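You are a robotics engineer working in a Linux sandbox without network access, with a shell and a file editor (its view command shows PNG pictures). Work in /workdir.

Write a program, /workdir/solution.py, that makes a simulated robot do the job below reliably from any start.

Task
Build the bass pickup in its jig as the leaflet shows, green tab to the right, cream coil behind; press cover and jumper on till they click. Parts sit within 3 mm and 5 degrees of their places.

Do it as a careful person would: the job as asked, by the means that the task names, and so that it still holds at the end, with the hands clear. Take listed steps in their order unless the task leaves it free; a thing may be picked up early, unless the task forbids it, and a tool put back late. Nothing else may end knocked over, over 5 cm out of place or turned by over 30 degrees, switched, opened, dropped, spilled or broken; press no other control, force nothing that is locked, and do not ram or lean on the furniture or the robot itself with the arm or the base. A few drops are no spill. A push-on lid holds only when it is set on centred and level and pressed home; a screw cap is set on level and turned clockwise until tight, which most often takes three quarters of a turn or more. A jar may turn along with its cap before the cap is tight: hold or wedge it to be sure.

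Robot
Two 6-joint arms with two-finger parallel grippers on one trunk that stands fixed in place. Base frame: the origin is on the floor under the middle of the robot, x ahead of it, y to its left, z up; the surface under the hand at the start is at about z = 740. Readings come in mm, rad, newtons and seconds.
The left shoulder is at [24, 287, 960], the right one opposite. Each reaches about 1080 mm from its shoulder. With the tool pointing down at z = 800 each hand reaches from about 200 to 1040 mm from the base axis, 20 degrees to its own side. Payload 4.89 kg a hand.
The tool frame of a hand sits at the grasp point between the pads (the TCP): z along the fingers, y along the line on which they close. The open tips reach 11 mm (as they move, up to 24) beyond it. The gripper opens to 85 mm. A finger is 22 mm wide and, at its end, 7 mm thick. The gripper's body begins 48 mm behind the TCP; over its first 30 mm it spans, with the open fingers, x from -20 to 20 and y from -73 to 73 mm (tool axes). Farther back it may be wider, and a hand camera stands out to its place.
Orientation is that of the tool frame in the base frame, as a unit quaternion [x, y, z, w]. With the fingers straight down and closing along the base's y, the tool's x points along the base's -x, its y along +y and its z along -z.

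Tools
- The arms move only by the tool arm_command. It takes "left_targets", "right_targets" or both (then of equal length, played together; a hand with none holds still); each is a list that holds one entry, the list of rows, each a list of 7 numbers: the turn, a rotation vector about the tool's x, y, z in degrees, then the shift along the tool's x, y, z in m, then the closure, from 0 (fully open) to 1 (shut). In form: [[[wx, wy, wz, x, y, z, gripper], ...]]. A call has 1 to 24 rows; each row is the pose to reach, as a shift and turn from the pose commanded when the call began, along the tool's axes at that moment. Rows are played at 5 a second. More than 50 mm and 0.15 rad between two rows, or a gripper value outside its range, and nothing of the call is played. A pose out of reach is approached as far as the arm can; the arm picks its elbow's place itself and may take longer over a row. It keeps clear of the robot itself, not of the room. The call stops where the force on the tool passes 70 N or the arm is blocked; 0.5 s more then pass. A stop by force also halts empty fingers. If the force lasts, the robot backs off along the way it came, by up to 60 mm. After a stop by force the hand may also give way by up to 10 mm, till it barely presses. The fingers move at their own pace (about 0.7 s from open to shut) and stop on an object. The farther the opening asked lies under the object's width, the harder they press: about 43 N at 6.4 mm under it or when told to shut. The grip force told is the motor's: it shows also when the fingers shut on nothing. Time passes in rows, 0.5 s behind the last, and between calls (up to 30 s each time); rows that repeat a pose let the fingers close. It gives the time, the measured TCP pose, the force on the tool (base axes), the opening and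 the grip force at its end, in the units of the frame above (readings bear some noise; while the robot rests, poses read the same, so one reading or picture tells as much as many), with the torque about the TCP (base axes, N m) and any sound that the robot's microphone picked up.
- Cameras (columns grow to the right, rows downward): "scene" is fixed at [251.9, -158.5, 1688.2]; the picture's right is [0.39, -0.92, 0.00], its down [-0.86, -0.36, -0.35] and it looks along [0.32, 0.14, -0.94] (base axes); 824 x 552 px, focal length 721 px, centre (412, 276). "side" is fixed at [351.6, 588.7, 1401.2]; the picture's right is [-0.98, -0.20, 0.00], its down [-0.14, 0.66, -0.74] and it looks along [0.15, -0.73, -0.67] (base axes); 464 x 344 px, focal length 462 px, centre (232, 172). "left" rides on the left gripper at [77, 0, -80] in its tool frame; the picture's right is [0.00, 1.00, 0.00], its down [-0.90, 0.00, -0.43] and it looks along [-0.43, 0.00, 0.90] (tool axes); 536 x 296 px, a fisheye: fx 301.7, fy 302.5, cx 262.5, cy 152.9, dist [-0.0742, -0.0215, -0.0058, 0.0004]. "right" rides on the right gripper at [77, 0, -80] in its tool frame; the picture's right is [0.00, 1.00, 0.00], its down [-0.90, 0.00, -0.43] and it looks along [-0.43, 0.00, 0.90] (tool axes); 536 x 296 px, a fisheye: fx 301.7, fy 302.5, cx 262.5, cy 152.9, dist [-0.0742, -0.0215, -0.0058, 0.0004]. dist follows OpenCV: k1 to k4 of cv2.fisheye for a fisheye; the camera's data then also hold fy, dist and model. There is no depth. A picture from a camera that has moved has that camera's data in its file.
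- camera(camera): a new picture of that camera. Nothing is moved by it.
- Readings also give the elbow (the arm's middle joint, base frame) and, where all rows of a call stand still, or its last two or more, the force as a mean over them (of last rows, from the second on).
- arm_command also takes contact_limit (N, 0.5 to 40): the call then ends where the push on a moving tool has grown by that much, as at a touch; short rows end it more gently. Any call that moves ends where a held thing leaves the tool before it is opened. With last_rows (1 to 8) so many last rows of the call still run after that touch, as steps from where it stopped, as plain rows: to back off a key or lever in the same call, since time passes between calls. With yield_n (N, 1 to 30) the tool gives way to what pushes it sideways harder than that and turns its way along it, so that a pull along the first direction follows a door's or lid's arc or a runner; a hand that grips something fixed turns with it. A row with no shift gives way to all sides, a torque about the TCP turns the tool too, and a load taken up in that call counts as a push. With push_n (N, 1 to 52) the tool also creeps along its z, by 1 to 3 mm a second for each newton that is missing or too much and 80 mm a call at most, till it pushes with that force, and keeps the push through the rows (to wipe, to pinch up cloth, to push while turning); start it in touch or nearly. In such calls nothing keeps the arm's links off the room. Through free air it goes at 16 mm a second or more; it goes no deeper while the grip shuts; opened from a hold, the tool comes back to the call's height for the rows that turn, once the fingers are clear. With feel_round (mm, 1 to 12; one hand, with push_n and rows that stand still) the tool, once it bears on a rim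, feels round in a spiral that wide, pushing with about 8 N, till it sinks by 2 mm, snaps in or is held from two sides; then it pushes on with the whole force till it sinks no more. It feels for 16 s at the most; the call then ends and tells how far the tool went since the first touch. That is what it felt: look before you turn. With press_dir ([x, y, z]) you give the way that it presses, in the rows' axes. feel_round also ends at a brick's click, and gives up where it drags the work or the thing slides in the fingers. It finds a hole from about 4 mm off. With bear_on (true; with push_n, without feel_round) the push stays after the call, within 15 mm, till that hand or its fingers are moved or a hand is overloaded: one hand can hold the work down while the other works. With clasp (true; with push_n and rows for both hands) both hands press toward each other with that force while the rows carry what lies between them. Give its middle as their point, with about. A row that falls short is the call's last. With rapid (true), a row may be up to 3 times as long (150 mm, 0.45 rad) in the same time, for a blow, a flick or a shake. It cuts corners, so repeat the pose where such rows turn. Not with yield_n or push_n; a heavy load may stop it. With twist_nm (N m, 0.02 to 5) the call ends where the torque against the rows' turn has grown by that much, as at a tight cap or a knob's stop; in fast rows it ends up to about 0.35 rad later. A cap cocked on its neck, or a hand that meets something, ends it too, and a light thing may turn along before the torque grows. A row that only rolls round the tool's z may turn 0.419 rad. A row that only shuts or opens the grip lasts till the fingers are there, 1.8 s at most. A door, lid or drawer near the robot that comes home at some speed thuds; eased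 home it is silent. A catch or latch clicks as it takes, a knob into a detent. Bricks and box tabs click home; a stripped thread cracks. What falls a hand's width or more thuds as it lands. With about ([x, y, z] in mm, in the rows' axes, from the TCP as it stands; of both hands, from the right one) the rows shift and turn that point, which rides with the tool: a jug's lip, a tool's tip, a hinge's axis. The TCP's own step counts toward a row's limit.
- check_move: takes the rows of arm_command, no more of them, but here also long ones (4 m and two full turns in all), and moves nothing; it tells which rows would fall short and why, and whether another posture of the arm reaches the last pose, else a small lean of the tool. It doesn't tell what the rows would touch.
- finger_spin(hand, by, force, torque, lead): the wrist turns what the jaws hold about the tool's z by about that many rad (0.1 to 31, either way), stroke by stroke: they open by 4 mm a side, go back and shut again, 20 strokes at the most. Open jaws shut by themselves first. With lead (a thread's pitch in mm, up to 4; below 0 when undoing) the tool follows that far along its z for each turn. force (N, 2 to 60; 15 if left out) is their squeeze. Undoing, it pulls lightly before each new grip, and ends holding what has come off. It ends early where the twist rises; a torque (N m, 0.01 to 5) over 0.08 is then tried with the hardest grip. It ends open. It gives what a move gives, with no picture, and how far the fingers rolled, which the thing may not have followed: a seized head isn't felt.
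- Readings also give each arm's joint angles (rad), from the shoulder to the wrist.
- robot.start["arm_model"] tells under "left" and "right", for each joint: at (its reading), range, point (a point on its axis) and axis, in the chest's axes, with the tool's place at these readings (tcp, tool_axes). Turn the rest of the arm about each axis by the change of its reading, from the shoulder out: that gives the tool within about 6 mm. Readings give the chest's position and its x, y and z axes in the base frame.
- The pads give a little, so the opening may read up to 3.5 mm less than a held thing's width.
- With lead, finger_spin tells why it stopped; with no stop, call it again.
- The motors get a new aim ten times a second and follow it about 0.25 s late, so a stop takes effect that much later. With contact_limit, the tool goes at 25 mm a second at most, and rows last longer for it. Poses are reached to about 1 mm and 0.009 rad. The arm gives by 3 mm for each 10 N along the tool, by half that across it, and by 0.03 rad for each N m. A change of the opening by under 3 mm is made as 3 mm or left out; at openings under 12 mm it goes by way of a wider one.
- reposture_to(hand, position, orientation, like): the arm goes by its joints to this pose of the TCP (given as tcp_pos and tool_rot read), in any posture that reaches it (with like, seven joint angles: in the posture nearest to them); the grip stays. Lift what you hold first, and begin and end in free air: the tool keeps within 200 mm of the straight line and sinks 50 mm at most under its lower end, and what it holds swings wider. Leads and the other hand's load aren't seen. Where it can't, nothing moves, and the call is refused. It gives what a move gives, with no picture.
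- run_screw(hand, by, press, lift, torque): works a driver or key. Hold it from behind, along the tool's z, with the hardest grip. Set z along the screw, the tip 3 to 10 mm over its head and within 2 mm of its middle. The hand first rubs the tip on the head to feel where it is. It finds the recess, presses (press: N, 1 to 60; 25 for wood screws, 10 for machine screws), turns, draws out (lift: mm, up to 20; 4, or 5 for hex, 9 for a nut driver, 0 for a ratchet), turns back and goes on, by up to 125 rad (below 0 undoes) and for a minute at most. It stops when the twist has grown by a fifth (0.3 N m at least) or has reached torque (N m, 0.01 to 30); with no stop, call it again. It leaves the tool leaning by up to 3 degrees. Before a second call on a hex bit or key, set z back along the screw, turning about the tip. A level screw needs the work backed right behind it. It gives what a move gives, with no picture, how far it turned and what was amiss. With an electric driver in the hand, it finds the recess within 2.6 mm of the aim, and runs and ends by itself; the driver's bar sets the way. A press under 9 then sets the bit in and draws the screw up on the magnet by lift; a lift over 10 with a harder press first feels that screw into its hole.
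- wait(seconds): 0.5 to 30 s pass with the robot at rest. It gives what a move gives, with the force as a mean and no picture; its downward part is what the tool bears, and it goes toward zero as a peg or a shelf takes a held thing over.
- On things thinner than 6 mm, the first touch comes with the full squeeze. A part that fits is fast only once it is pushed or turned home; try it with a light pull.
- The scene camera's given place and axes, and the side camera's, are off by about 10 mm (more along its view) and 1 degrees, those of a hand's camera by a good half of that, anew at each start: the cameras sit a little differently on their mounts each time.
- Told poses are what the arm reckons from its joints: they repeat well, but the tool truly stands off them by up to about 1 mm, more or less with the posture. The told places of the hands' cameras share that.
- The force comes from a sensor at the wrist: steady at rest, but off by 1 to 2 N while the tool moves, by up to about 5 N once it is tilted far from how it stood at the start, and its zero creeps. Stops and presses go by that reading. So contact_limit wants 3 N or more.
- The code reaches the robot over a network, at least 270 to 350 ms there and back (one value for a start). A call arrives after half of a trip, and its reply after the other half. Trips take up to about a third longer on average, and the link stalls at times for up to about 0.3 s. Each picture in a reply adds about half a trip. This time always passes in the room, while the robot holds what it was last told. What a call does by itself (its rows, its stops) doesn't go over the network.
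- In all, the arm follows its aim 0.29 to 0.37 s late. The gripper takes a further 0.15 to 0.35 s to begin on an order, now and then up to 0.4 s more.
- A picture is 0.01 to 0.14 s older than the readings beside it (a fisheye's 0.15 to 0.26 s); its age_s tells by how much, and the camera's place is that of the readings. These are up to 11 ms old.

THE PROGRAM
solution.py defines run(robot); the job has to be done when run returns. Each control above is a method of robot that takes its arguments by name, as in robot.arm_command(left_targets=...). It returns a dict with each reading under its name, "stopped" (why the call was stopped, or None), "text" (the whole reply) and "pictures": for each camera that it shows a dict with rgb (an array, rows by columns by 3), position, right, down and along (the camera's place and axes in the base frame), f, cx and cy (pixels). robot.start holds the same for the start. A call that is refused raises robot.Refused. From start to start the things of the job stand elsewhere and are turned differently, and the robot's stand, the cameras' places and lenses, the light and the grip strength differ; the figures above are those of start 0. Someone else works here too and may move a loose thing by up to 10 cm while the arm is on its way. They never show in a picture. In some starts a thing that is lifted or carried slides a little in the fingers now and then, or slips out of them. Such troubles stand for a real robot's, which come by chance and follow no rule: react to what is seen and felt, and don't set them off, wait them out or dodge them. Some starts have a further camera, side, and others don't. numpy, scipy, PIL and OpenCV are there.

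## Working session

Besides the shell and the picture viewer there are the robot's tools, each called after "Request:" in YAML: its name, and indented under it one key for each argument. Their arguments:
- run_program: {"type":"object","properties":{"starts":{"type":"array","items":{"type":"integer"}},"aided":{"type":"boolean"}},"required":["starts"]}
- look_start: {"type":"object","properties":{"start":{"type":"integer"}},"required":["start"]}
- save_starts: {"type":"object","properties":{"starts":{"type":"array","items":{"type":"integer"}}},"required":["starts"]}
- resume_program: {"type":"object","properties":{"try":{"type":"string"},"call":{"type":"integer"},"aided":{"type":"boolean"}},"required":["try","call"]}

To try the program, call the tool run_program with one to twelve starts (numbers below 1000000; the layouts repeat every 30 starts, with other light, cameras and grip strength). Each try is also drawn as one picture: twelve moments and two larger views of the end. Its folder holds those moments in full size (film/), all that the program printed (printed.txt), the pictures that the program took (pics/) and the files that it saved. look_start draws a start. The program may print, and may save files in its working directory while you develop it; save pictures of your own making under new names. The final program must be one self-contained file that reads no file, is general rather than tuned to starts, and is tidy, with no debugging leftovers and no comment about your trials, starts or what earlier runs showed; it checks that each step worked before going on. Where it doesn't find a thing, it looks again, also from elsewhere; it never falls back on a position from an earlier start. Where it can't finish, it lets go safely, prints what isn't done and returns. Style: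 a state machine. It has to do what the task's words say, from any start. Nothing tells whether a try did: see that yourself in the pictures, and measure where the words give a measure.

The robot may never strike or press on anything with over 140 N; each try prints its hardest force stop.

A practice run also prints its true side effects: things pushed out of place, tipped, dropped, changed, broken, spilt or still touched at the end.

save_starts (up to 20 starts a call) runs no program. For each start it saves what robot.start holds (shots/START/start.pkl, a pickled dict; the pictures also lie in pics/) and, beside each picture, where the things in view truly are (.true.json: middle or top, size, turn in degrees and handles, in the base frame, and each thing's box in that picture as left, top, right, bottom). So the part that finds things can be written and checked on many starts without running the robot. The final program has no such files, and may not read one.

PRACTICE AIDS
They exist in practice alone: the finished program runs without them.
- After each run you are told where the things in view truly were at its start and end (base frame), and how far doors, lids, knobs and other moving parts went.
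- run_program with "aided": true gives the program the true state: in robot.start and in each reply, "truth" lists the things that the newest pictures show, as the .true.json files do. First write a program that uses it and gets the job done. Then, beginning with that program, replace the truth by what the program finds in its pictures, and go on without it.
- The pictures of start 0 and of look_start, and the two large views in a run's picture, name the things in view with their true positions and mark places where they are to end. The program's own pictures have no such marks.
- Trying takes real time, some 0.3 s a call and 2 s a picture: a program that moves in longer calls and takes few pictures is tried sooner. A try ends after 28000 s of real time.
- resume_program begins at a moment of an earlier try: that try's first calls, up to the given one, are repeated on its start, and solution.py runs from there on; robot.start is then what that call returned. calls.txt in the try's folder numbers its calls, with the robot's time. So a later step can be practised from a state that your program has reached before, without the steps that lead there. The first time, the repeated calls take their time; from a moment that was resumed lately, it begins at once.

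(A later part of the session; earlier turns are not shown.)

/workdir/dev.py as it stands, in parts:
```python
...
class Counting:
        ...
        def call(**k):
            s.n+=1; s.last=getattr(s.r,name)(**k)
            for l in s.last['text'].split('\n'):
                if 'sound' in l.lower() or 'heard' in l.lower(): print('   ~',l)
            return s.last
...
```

```bash
cd /workdir && python - <<'EOF'
import glob,re,collections
c=collections.defaultdict(list)
for f in sorted(glob.glob('runs/0[123][0-9]*/dev.txt')):
    if int(f[5:8])<16: continue
    T=[l.rstrip() for l in open(f)]
    cur=None
    for i,l in enumerate(T):
        if l.startswith('-- '): cur=l
        if l.startswith('_hold'): c['hold',re.sub(r'-- \w+ | (left|right) call.*','',cur)].append((float(l.split()[-1]),f[5:-8]))
        if l.startswith('stack'): c['stack',re.sub(r'-- \w+ | (left|right) call.*','',cur)].append((float(l.split()[-1]),f[5:-8]))
        if l.startswith('tip '): c['tip',re.sub(r'-- \w+ | (left|right) call.*','',cur)].append((float(l.split()[-1]),f[5:-8]))
        if l.startswith('refine') and 'approach' in cur and 'jumper' not in cur: c['refine',re.sub(r'-- \w+ | (left|right) call.*','',cur)].append((float(l.split()[-1]),f[5:-8]))
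for k in sorted(c):
    v=sorted(c[k]); print(k,len(v),'med',v[len(v)//2][0],' '.join(f'{a}@{b.replace("start","")}' for a,b in v[:7]))
EOF
grep -A8 -- "-- line_up bar magnet" runs/033_start165/dev.txt | cut -c1-150; cat t25.py; cat src/30_vision.py
```

```text
('hold', 'bar magnet') 118 med 0.63 0.3@033_165 0.42@018_7 0.44@018_15 0.45@019_58 0.46@027_57 0.51@029_70 0.52@028_64
('hold', 'base plate') 114 med 0.83 0.58@029_86 0.58@029_86 0.67@023_46 0.67@024_46 0.72@019_33 0.73@018_15 0.73@029_85
('hold', 'black coil') 109 med 0.7 0.26@026_61 0.39@033_99 0.42@023_46 0.61@029_84 0.61@029_84 0.62@023_46 0.62@033_91
('hold', 'cover') 98 med 0.7 0.29@018_20 0.33@018_20 0.33@018_20 0.33@018_20 0.34@018_20 0.34@018_20 0.35@018_20
('hold', 'cream coil') 106 med 0.86 0.76@018_4 0.76@023_64 0.76@026_62 0.78@018_9 0.78@026_62 0.78@033_165 0.8@018_4
('hold', 'jumper') 88 med 0.85 0.51@033_99 0.55@018_9 0.56@018_9 0.59@029_79 0.62@033_99 0.66@029_79 0.67@029_71
('hold', 'pole piece') 757 med 0.83 0.0@019_31 0.0@019_31 0.0@029_73 0.0@033_162 0.01@033_95 0.01@033_95 0.02@019_31
('refine', 'bar magnet') 84 med 0.6 0.05@018_14 0.23@018_14 0.33@018_9 0.35@018_18 0.37@018_13 0.38@018_18 0.44@019_33
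('refine', 'base plate') 58 med 0.89 0.76@029_77 0.78@019_33 0.8@018_7 0.8@018_9 0.82@018_4 0.83@019_36 0.83@033_165
('refine', 'black coil') 68 med 0.84 0.39@026_61 0.4@019_53 0.41@018_21 0.41@023_64 0.74@029_70 0.76@026_62 0.78@029_71
('refine', 'black coil on its side') 1 med 0.54 0.54@025_10
('refine', 'cover') 57 med 0.89 0.07@019_33 0.53@018_20 0.54@018_20 0.54@018_20 0.54@018_20 0.55@018_20 0.56@018_20
('refine', 'cream coil') 64 med 0.9 0.43@029_73 0.81@019_33 0.83@029_79 0.83@033_91 0.85@023_62 0.85@023_64 0.86@029_76
('refine', 'cream coil on its side') 1 med 0.51 0.51@026_61
('refine', 'lying pole piece') 21 med 0.53 0.01@019_57 0.03@019_57 0.04@019_57 0.04@019_57 0.27@019_57 0.28@019_57 0.36@029_79
('refine', 'pole piece') 397 med 0.88 0.2@019_57 0.26@019_57 0.26@019_57 0.29@019_57 0.3@019_57 0.46@018_20 0.56@018_20
('stack', 'bar magnet') 69 med 0.7 0.51@029_85 0.6@016_8 0.6@019_30 0.61@033_95 0.62@019_55 0.62@023_46 0.63@019_58
('stack', 'base plate') 68 med 0.83 0.73@023_46 0.73@024_46 0.73@033_94 0.74@018_15 0.77@018_5 0.77@019_36 0.77@029_76
('stack', 'black coil') 65 med 0.82 0.61@023_46 0.68@018_20 0.68@023_62 0.71@029_76 0.73@023_64 0.73@033_91 0.74@029_84
('stack', 'cover') 56 med 0.69 0.0@016_13 0.32@019_33 0.33@016_0 0.34@016_17 0.36@019_36 0.36@029_79 0.37@029_77
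('stack', 'cream coil') 64 med 0.8 0.51@026_62 0.63@023_64 0.67@029_85 0.72@018_4 0.72@019_33 0.72@033_165 0.72@033_92
('stack', 'jumper') 53 med 0.88 0.78@019_31 0.78@029_76 0.82@018_14 0.82@018_15 0.82@019_55 0.82@026_61 0.82@029_80
('stack', 'pole piece') 467 med 0.68 0.08@018_20 0.13@018_20 0.18@018_20 0.26@018_20 0.43@019_42 0.46@033_98 0.47@019_33
('tip', 'jumper on edge') 4 med 0.77 0.72@026_61 0.75@019_55 0.77@029_80 0.85@033_165
('tip', 'lying jumper') 48 med 0.82 0.6@019_53 0.62@029_80 0.64@018_22 0.64@033_165 0.68@029_76 0.71@018_14 0.71@033_97
('tip', 'lying pole piece') 13 med 0.57 0.37@026_61 0.41@029_79 0.42@026_61 0.45@029_87 0.51@029_71 0.56@029_86 0.57@029_84
-- line_up bar magnet left call 89 t 193
   look 32
_hold [-0.02 -0.48  0.01  0.02 -0.   -0.14] 0.30
Setback: the bar magnet has slid in the fingers
-- recover bar magnet left call 91 t 0
-- choose bar magnet left call 96 t 208
-- approach bar magnet right call 97 t 213
   look 33
   look 34
--
-- line_up bar magnet right call 104 t 229
   look 35
_hold [-3.24 -0.11  0.01  0.01 -0.18  0.27] 0.75
Setback: the bar magnet has slid in the fingers
-- recover bar magnet right call 106 t 0
-- choose bar magnet right call 111 t 243
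-- approach bar magnet left call 112 t 249
   look 36
   look 37
--
-- line_up bar magnet left call 119 t 264
   look 38
_hold [ 0.25 -0.27 -0.07 -0.03  0.05  0.69] 0.67
   look 39
_hold [ 0.03  0.18  0.04 -0.02 -0.07 -0.03] 0.61
stack [ 0.69 -0.06  0.03 -0.   -0.    0.07] 0.67
-- insert bar magnet left call 123 t 0
down -0.18 [ 0.06  0.27  0.18  0.29 -0.1  -0.3 ] [-0.2  0.6  3. ] None
-- press bar magnet left call 128 t 278
from logs import *
# run, look idx...: draws hold model + assembly
L=loadlog('runs/'+sys.argv[1]); ims=[]; K={k.name:k for k in list(globals().values()) if isinstance(k,Kind)}
for k in sys.argv[2:]:
    o=L[int(k)]; v=mk(o); m=K[o['kind']].model; pose=v.tool@o['hold']
    steps=leaflet_steps()[:o['built']]; A=[s for st in steps for s in moved(st.kind.model,st.seat)] or JIG
    im=draw(v,m,pose,sc=4,crop=False); im=draw(v,A,o['jig'],sc=4,others=moved(m,pose,HIDDEN),crop=False,im=im)
    c=(v.project(pose[:3,3])*4).astype(int); x0=int(np.clip(c[0]-360,0,im.shape[1]-720)); y0=int(np.clip(c[1]-260,0,im.shape[0]-640))
    ims.append(im[y0:y0+640,x0:x0+720])
    nm=NAME[o['kind']] if o['kind'] in NAME else 'red jumper'
    print(k,P(v.tool),P(pose),[(t['centre'],t['yaw'],t['tilt']) for t in o['truth'] or [] if t['name']==nm and np.linalg.norm(np.subtract(t['centre'],pose[:3,3]))<40])
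save(ims,2,'v/a.png')


# ---------------------------------------------------------------- pictures

# Middle and spread of each colour as log brightness, log red/green and log green/blue.
PALETTE = {
    WOOD: ((4.75, 0.26, 0.34), (0.45, 0.055, 0.065)),
    RED: ((4.35, 0.92, 0.07), (0.50, 0.22, 0.14)),
    GREEN: ((4.45, -0.40, 0.28), (0.40, 0.16, 0.11)),
    BRASS: ((5.10, 0.12, 0.40), (0.35, 0.035, 0.07)),
    BLACK: ((3.85, 0.05, 0.03), (0.42, 0.05, 0.06)),
    STEEL: ((4.85, 0.035, 0.025), (0.25, 0.05, 0.06)),
    WHITE: ((5.35, 0.02, 0.03), (0.22, 0.05, 0.06)),
    CREAM: ((5.27, 0.07, 0.18), (0.16, 0.035, 0.05)),
    COPPER: ((3.90, 0.75, 0.70), (0.40, 0.20, 0.24)),
    SLATE: ((4.52, -0.045, -0.045), (0.33, 0.035, 0.045)),
}
# The other colours that a surface takes on in glare or shade, and how much they count.
LOOKS = {
    BLACK: {STEEL: 0.5},
    GREY: {BLACK: 1.0, STEEL: 1.0},
    STEEL: {WHITE: 1.0, BLACK: 0.5},
    WHITE: {STEEL: 1.0, CREAM: 1.0},
    CREAM: {WHITE: 1.0},
    BRASS: {CREAM: 1.0, WHITE: 1.0},
}


def tones(rgb):
    logs = np.log(rgb + 12.0)
    return np.stack([logs.mean(-1), logs[..., 0] - logs[..., 1], logs[..., 1] - logs[..., 2]], -1)


def balanced(picture_tones):
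    """The tones without colour cast and exposure. The bench tells both: no other large area is as warm in hue."""
    samples = picture_tones[::4, ::4].reshape(-1, 3)
    samples = samples[samples[:, 0] >= min(4, np.median(samples[:, 0]))]
    samples = samples[np.argsort(samples[:, 1] + samples[:, 2])]
    wood = np.median(samples[int(0.75 * len(samples)):int(0.92 * len(samples))], axis=0)
    for reach in (0.12, 0.08, 0.06):
        misses = np.linalg.norm(samples[:, 1:] - wood[1:], axis=1)
        wood = np.median(samples[misses <= max(reach, misses.min())], axis=0)
    return picture_tones - wood + np.float32(PALETTE[WOOD][0])


class View:
    """One picture of a hand camera, with the camera's place."""

    def __init__(self, picture, mount=np.zeros(6)):
        u, _, vt = np.linalg.svd(np.array([picture[name] for name in ("right", "down", "along")]).T)
        self.told = frame(picture["position"], u @ vt)
        self.remount(mount)
        self.focal = np.array([picture["f"], picture["fy"]])
        self.centre = np.array([picture["cx"], picture["cy"]])
        self.distortion = np.r_[picture["dist"][::-1], 1.0]
        self.rgb = cv2.GaussianBlur(picture["rgb"].astype(np.float32), (0, 0), 0.7)
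        self.size = np.array(self.rgb.shape[1::-1])
        self.tones = balanced(tones(self.rgb))
        self.colours = self._classify()
        self.tool, self.fingers = None, []

    def remount(self, mount):
        self.pose = self.told @ nudge(mount)
        self.origin = self.pose[:3, 3]
        return self

    def _classify(self):
        shares = np.zeros(self.rgb.shape[:2] + (HIDDEN + 1,), np.float32)
        for colour, (middle, spread) in PALETTE.items():
            miss = (((self.tones - np.float32(middle)) / np.float32(spread)) ** 2).sum(-1)
            shares[..., colour] = (1 + miss / 8) ** -5.5 / np.prod(spread)
        mixing = np.eye(HIDDEN + 1, dtype=np.float32)
        for colour, looks in LOOKS.items():
            mixing[list(looks), colour] = list(looks.values())
        return shares / shares.sum(-1, keepdims=True) @ mixing

    def project(self, points):
        local = (points - self.origin) @ self.pose[:3, :3]
        aside = np.hypot(local[..., 0], local[..., 1]) + 1e-9
        off_axis = np.arctan2(aside, local[..., 2])
        scale = off_axis * np.polyval(self.distortion, np.minimum(off_axis, 1.2) ** 2) / aside
        return local[..., :2] * scale[..., None] * self.focal + self.centre

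    def rays(self, pixels):
        flat = (np.asarray(pixels, float) - self.centre) / self.focal
        radius = off_axis = np.linalg.norm(flat, axis=-1, keepdims=True)
        for _ in range(10):
            off_axis = radius / np.polyval(self.distortion, np.minimum(off_axis, 1.2) ** 2)
        return np.concatenate([unit(flat) * np.sin(off_axis), np.cos(off_axis)], -1) @ self.pose[:3, :3].T

    def on_level(self, pixels, height):
        rays = self.rays(pixels)
        return self.origin + rays * (height - self.origin[2]) / np.minimum(rays[..., 2:], -0.05)

    def shows(self, pixels, margin=2):
        inside = ((pixels > margin) & (pixels < self.size - 1 - margin)).all(-1)
        return inside & (np.linalg.norm((pixels - self.centre) / self.focal, axis=-1) < 0.87)

    def blobs(self, share, smallest):
        """Middle pixel and area of each patch in which the share is above a half."""
        count, _, stats, middles = cv2.connectedComponentsWithStats((share > 0.5).astype(np.uint8))
        return [(middles[k], stats[k, 4]) for k in range(1, count) if stats[k, 4] >= smallest]


def sample(image, pixels):
    pixels = pixels.astype(np.float32)
    return cv2.remap(image, pixels[..., 0], pixels[..., 1], cv2.INTER_CUBIC, borderMode=cv2.BORDER_REPLICATE)


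class Edges:
    """The colour edges that a model should show in a view, and the picture's edges near each."""

    def __init__(self, view, model, pose, reach, others=()):
        self.view = view
        solids = moved(model, pose)
        self._predict(solids, solids + view.fingers + list(others))
        self.points = apply(inverse(pose), self.points)
        self.offsets, self.strengths = np.zeros((2, len(self.points), 3))
        if len(self.points):
            self._search(reach)

    def _predict(self, solids, scene):
        view = self.view
        points = np.vstack([solid.points for solid in solids if solid.colour != HIDDEN])
        tangents = np.vstack([solid.tangents for solid in solids if solid.colour != HIDDEN])
        sight = points - view.origin
        ranges = np.linalg.norm(sight, axis=1)
        across = np.cross(unit(sight), tangents)
        keep = view.shows(view.project(points), 4) & (np.linalg.norm(across, axis=1) > 0.3)
        keep[keep] = cast(scene, view.origin, unit(sight[keep]))[0] > ranges[keep] - 0.6
        points, sight, across, tangents = points[keep], sight[keep], unit(across[keep]), tangents[keep]
        sides = [cast(scene, view.origin, unit(sight + k * across))[1] for k in (-0.1, 0.1, -0.8, 0.8)]
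        keep = (sides[0] != sides[1]) & (np.array(sides) != HIDDEN).all(0)
        keep &= ((sides[0] == sides[2]) | (sides[2] != sides[1])) & ((sides[1] == sides[3]) | (sides[3] != sides[0]))
        self.points, self.before, self.after = points[keep], sides[0][keep], sides[1][keep]
        self.pixels = view.project(self.points)
        self.normals = unit(view.project(self.points + 0.1 * tangents[keep]) - self.pixels)[:, ::-1] * (1, -1)
        sense = ((view.project(self.points + 0.1 * across[keep]) - self.pixels) * self.normals).sum(1)
        self.normals *= np.sign(sense)[:, None]

    def _search(self, reach):
        view, rows = self.view, np.arange(len(self.points))[:, None]
        steps = np.arange(-reach - 2, reach + 2.1, 0.5)
        lines = self.pixels[:, None] + self.normals[:, None] * steps[:, None]
        rgb = sample(view.rgb, lines)
        change = rgb[:, 5:-3] - rgb[:, 3:-5]
        slope = np.hypot(change.mean(-1), 2.5 * change.std(-1))
        level = (rgb[:, 8:] + rgb[:, :-8]).mean(-1) / 2 + 30
        nearest = np.clip(np.round(lines), 0, view.size - 1).astype(int)
        shares = [view.colours[nearest[..., 1], nearest[..., 0], side[:, None]] for side in (self.before, self.after)]
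        lead = shares[0] - shares[1]
        darker = 3 * (rgb[:, :-8] - rgb[:, 8:]).mean(-1) / level
        darker *= ((self.after == HOLE) * 1.0 - (self.before == HOLE))[:, None]
        belief = np.clip(1.5 * np.maximum(lead[:, :-8] - lead[:, 8:], darker), 0, 1)
        score = belief * np.clip(slope / level / 0.08, 0, 1) * view.shows(lines[:, 4:-4])
        left, middle, right = slope[:, :-2], slope[:, 1:-1], slope[:, 2:]
        score = score[:, 1:-1] * ((middle > left) & (middle >= right))
        places = steps[5:-5] + 0.25 * (right - left) / np.maximum(2 * middle - left - right, 1e-6)
        best = np.argsort(-score, axis=1)[:, :3]
        self.strengths = score[rows, best]
        self.offsets = np.where(self.strengths > 0, places[rows, best], 0)

    def displacement(self, pose):
        return ((self.view.project(apply(pose, self.points)) - self.pixels) * self.normals).sum(1)


def align(edges, displacements, spreads, start, reach):
    """The numbers, near zero within their spreads, that best lay the predicted edges on the seen ones.

    Also gives how well each edge point is matched, from 0 to 1.
    """
    offsets, strengths = (np.vstack([getattr(e, name) for e in edges]) for name in ("offsets", "strengths"))
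    rows, numbers, prior = np.arange(len(offsets)), np.array(start, float), np.diag(np.asarray(spreads, float) ** -2)
    now = displacements(numbers)
    slopes = np.stack([(displacements(numbers + step) - now) / 0.01 for step in 0.01 * np.eye(len(numbers))], 1)
    for width in np.geomspace(max(reach / 2, 1), 0.8, 12):
        misses = offsets - (now + slopes @ (numbers - start))[:, None]
        weights = strengths / (1 + (misses / width) ** 2) ** 2
        best = weights.argmax(1)
        weighted = slopes.T * weights[rows, best] / width ** 2
        numbers += np.linalg.solve(weighted @ slopes + prior, weighted @ misses[rows, best] - prior @ numbers)
    return numbers, (strengths * np.exp(-(misses / 1.5) ** 2)).max(1)


def fit(model, guess, views, spreads, reach=8, others=()):
    """The model's pose that best explains the views, and the share of its edges that is seen there.

    spreads tell how far it may be from the guess along and about its own axes (mm, degrees).
    """
    numbers, match = np.zeros(6), 0.0
    for span in (reach, min(reach, 5), 3):
        pose = guess @ nudge(numbers)
        edges = [Edges(view, model, pose, span, others) for view in views]
        if sum(len(e.points) for e in edges) < 4:
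            return guess, 0.0
        numbers, matched = align(
            edges, lambda n: np.concatenate([e.displacement(guess @ nudge(n)) for e in edges]), spreads, numbers, span)
        match = matched.mean()
    return guess @ nudge(numbers), match
```

```bash
cd /workdir && for r in 018_start9 018_start18 018_start13 018_start14; do echo $r; grep -B3 "refine bar magnet" runs/$r/dev.txt | grep -E "look|refine" | tr '\n' ' ' | cut -c1-400; echo; done; grep -B1 -A3 -- "_hold.* 0.39" runs/033_start99/dev.txt | head; python t25.py 033_start165 32 35; cat lib.py | head -40; cat src/20_models.py | head -60
```

```text
018_start9
   look 30    look 31 refine bar magnet [ 0.    1.61  0.19 -0.    0.    0.18] 0.33    look 44    look 45 refine bar magnet [-1.06 -0.06  2.45 -0.   -0.    0.22] 0.50    look 58    look 59 refine bar magnet [ 0.02 -0.03 -0.16 -0.   -0.    0.21] 0.50 

018_start18
   look 44    look 45 refine bar magnet [-2.39  0.42  1.69 -0.   -0.    0.21] 0.55    look 72    look 73 refine bar magnet [-0.47  1.28 -3.   -0.   -0.   -0.39] 0.35    look 86    look 87 refine bar magnet [ 0.31 -1.2  -2.24 -0.   -0.   -0.01] 0.55    look 112    look 113 refine bar magnet [ 0.33  2.6  -1.37  0.   -0.   -0.45] 0.48    look 126    look 127 refine bar magnet [-1.86 -2.45 -2.58  0.  

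018_start13
   look 30    look 31 refine bar magnet [ 0.03  3.87 -0.82 -0.   -0.   -0.18] 0.37    look 44    look 45 refine bar magnet [ 0.19 -3.17 -1.55 -0.   -0.    0.46] 0.59    look 58    look 59 refine bar magnet [ 0.05  0.09 -0.35 -0.   -0.   -0.25] 0.58 

018_start14
   look 30    look 31 refine bar magnet [-2.29  3.66 -4.    0.    0.   -7.02] 0.05    look 44    look 45 refine bar magnet [ 5.51  1.24  0.   -0.    0.   -1.  ] 0.23    look 58    look 59 refine bar magnet [ 0.34 -0.29 -0.03  0.   -0.    0.01] 0.66 

   look 37
_hold [-0.5  -0.38 -0.07 -0.01  0.17 -0.54] 0.39
stack [-0.46 -0.54  0.04  0.   -0.    0.05] 0.78
-- insert black coil right call 115 t 0
down 0.82 [ 0.33 -0.23 -0.82  0.15 -0.42  0.15] [-1.  -0.9  6.2] None
32 [585.12  10.96 807.04  90.24 179.76] [585.21  10.71 782.25 -89.76   0.24] [([584.0, 5.0, 792.0], -90.0, 1)]
35 [584.94   8.34 807.52 -90.09 179.93] [584.92   8.38 782.87  89.91   0.07] [([585.0, 5.0, 785.0], -90.0, 0)]
import glob,pickle,sys,time,json
for _f in sorted(glob.glob('/workdir/src/*.py')): exec(compile(open(_f).read(),_f,'exec'))
np.set_printoptions(suppress=True,precision=2,linewidth=170)
from mont import mont
COL={ANY:(0,0,0),WOOD:(120,90,60),RED:(255,0,0),GREEN:(0,255,0),BRASS:(255,220,0),BLACK:(20,20,20),GREY:(0,0,0),STEEL:(0,255,255),CREAM:(255,200,220),COPPER:(255,110,0),SLATE:(60,60,255),WHITE:(255,255,255),HOLE:(0,0,0),HIDDEN:(0,0,0)}
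def classim(v): return (v.colours@np.array([COL[k] for k in range(HIDDEN+1)],np.float32)).astype(np.uint8)
def draw(v,model,pose,sc=4,others=(),pad=12,crop=True,im=None):
    e=Edges(v,model,pose,3,others)
    base=(255*(np.clip(v.rgb,0,255)/255)**0.75).astype(np.uint8)
    if im is None: im=cv2.resize(base,None,fx=sc,fy=sc,interpolation=cv2.INTER_CUBIC)
    m=(e.strengths*np.exp(-(e.offsets/1.5)**2)).max(1) if len(e.points) else []
    for p,w in zip(e.pixels,m):
        q=((p+0.5)*sc-0.5).round().astype(int); im[q[1]:q[1]+2,q[0]:q[0]+2]=(0,255,0) if w>0.4 else (255,0,255)
    if crop:
        px=v.project(np.vstack([s.points for s in moved(model,pose)]))
        a=np.clip(px.min(0)-pad,0,v.size-20).astype(int)*sc; b=np.clip(px.max(0)+pad,20,v.size).astype(int)*sc
        im=im[a[1]:b[1],a[0]:b[0]]
    return im
def save(ims,cols,out,sc=1): mont([i[...,::-1] if i.ndim==3 else np.dstack([i]*3) for i in ims],cols,out,sc)
def P(T): return np.r_[T[:3,3],heading(T),tilt(T)]


# ---------------------------------------------------------------- the kit
# Each part has its origin under its middle, x along its length and z up. The jig's origin lies on
# its board between the corner stops, with x toward the green tab (right) and y toward the back.

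BOARD_HEIGHT = 14.2
PIN_X, ROW_Y = 41.5, 11.0
POLE_XS = (-28.5, -9.5, 9.5, 28.5)
PLATE_TOP, COIL_SEAT, COIL_HEIGHT, POLE_LENGTH = 3.0, 8.0, 12.0, 22.0


def corner_stop(sx, sy):
    def leg(foot, top):
        return Solid(*([(sx * x, sy * y, z) for x, y in rectangle(*extent)]
                       for extent, z in ((foot, 0.8), (top, 5.5))), RED)
    return [leg(((34, 56), (25.3, 31)), ((34, 56), (26.7, 31))),
            leg(((50.3, 56), (13, 27)), ((51.7, 56), (13, 27)))]


def holes(rows, height, pole_size, pin_size):
    sizes = [(x, pole_size) for x in POLE_XS] + [(x, pin_size) for x in (-PIN_X, PIN_X)]
    return [cylinder(x, y, size, height - 0.1, height + 0.03, HOLE) for x, size in sizes for y in rows]


def coil(colour):
    return ([prism(rounded(46, 10.5, 6), z, z + 1.5, colour) for z in (0, 10.5)]
            + [prism(rounded(44.5, 9.7, 6), 1.5, 10.5, COPPER)] + holes([0], COIL_HEIGHT, 9.7, 3.6))


def pole(flank):
    """Its flank mirrors what is around. The top's outline is exact only where it does not border on the flank."""
    return [cylinder(0, 0, 9, 0, POLE_LENGTH - 0.6, flank), cylinder(0, 0, 8.4, POLE_LENGTH - 0.6, POLE_LENGTH, STEEL)]


JIG = ([solid for corner in CORNERS for solid in corner_stop(*corner)]
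       + [cylinder(72 * sx, 36 * sy, 6.2, 0.6, 1.1, STEEL) for sx, sy in CORNERS])
BOARD = [box((-82, 82), (-46.5, 46.5), (-BOARD_HEIGHT, 0), WOOD)]
BENCH = [box((-350, 350), (-300, 300), (-BOARD_HEIGHT - 20, -BOARD_HEIGHT), WOOD)]
# The heights at which a part may lie that has dropped onto the assembly.
LEDGES = [box((-50, 50), (-25, 25), (0, height), ANY) for height in (3, 8, 14, 20, 25)]
PLATE = ([box((-49.6, 49.6), (-24.5, 24.5), (0, PLATE_TOP), BRASS), box((49.6, 70), (-11, 11), (1.2, 2.8), GREEN)]
         + [box((36 * sx, 47.5 * sx), (6.5 * sy, 22.3 * sy), (PLATE_TOP, COIL_SEAT), BLACK) for sx, sy in CORNERS]
         + [box((42.5 * sx, 47.5 * sx), (-7, 7), (PLATE_TOP, COIL_SEAT), BLACK) for sx in (-1, 1)]
         + [cylinder(PIN_X * sx, ROW_Y * sy, 3, COIL_SEAT, 25, HIDDEN) for sx, sy in CORNERS])
MAGNET = [box((-42, 42), (-6, 6), (0, 5), GREY)]
POLE, FREE_POLE = pole(HIDDEN), pole(ANY)
COVER = [prism(rounded(50, 25, 3), 0, 20, BLACK)] + holes((-ROW_Y, ROW_Y), 20, 10.4, 4)
# The jumper measures 12 by 15 by 16; its rounded edges make its outline a little smaller.
JUMPER = [box((-5.9, 5.9), (-7.4, 7.4), (0, 15.65), RED)]
LYING_JUMPER = [box((-7.9, 7.9), (-7.4, 7.4), (0, 11.65), RED)]
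# Only the upper band of a lying pole looks like steel; its flanks mirror the bench.
LYING_POLE = [box((-11, 11), (-3.2, 3.2), (6.8, 7.8), STEEL)]
RACK = [box((-166, 166), (-15.5, 15.5), (0, 11), WOOD)]
TRAY = [box((-47, 47), (-56, 56), (0, 4), SLATE)] + [box((x - 4, x + 4), (-54, 54), (4, 11), WOOD) for x in (-24, 24)]
LEAFLET = [Solid(*([(x, y, z) for x, y in rectangle((-214, 214), ys)] for ys, z in (((-4, 200), 0), ((130, 145), 270))),
                 WHITE)]
```

View /workdir/v/a.png

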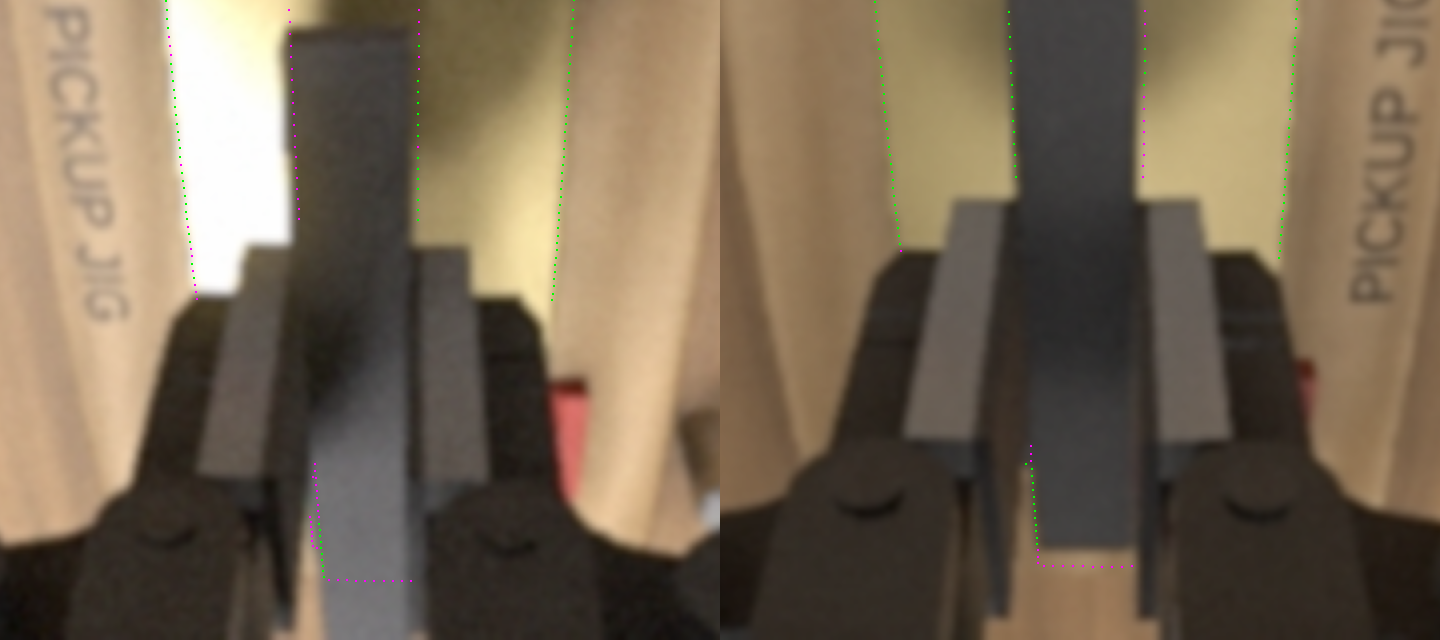

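```bash
cd /workdir && cat src/*.py > solution.py && python -c "
import ast;t=ast.parse(open('solution.py').read());print('ok')" && wc -l solution.py && grep -n -i -E "open\(|pickle|truth|debug|start [0-9]|trial|TODO" solution.py; grep -n "print(" solution.py; md5sum solution.py; cp solution.py final_a.py
```

```text
ok
1470 solution.py
628:        def displacements(trial):
630:                e.view.remount(trial[6:])
631:            return np.concatenate([e.displacement(guess @ nudge(trial)) for e in edges])
1432:        print("The pickup is built.")
1453:        print("Not done:", ", ".join(step.kind.name for step in self.steps) or "taking the hands away")
1468:            print("Setback:", trouble)
f7c6d3000b4b23d4a283dfb6aa7d43f1  solution.py
```

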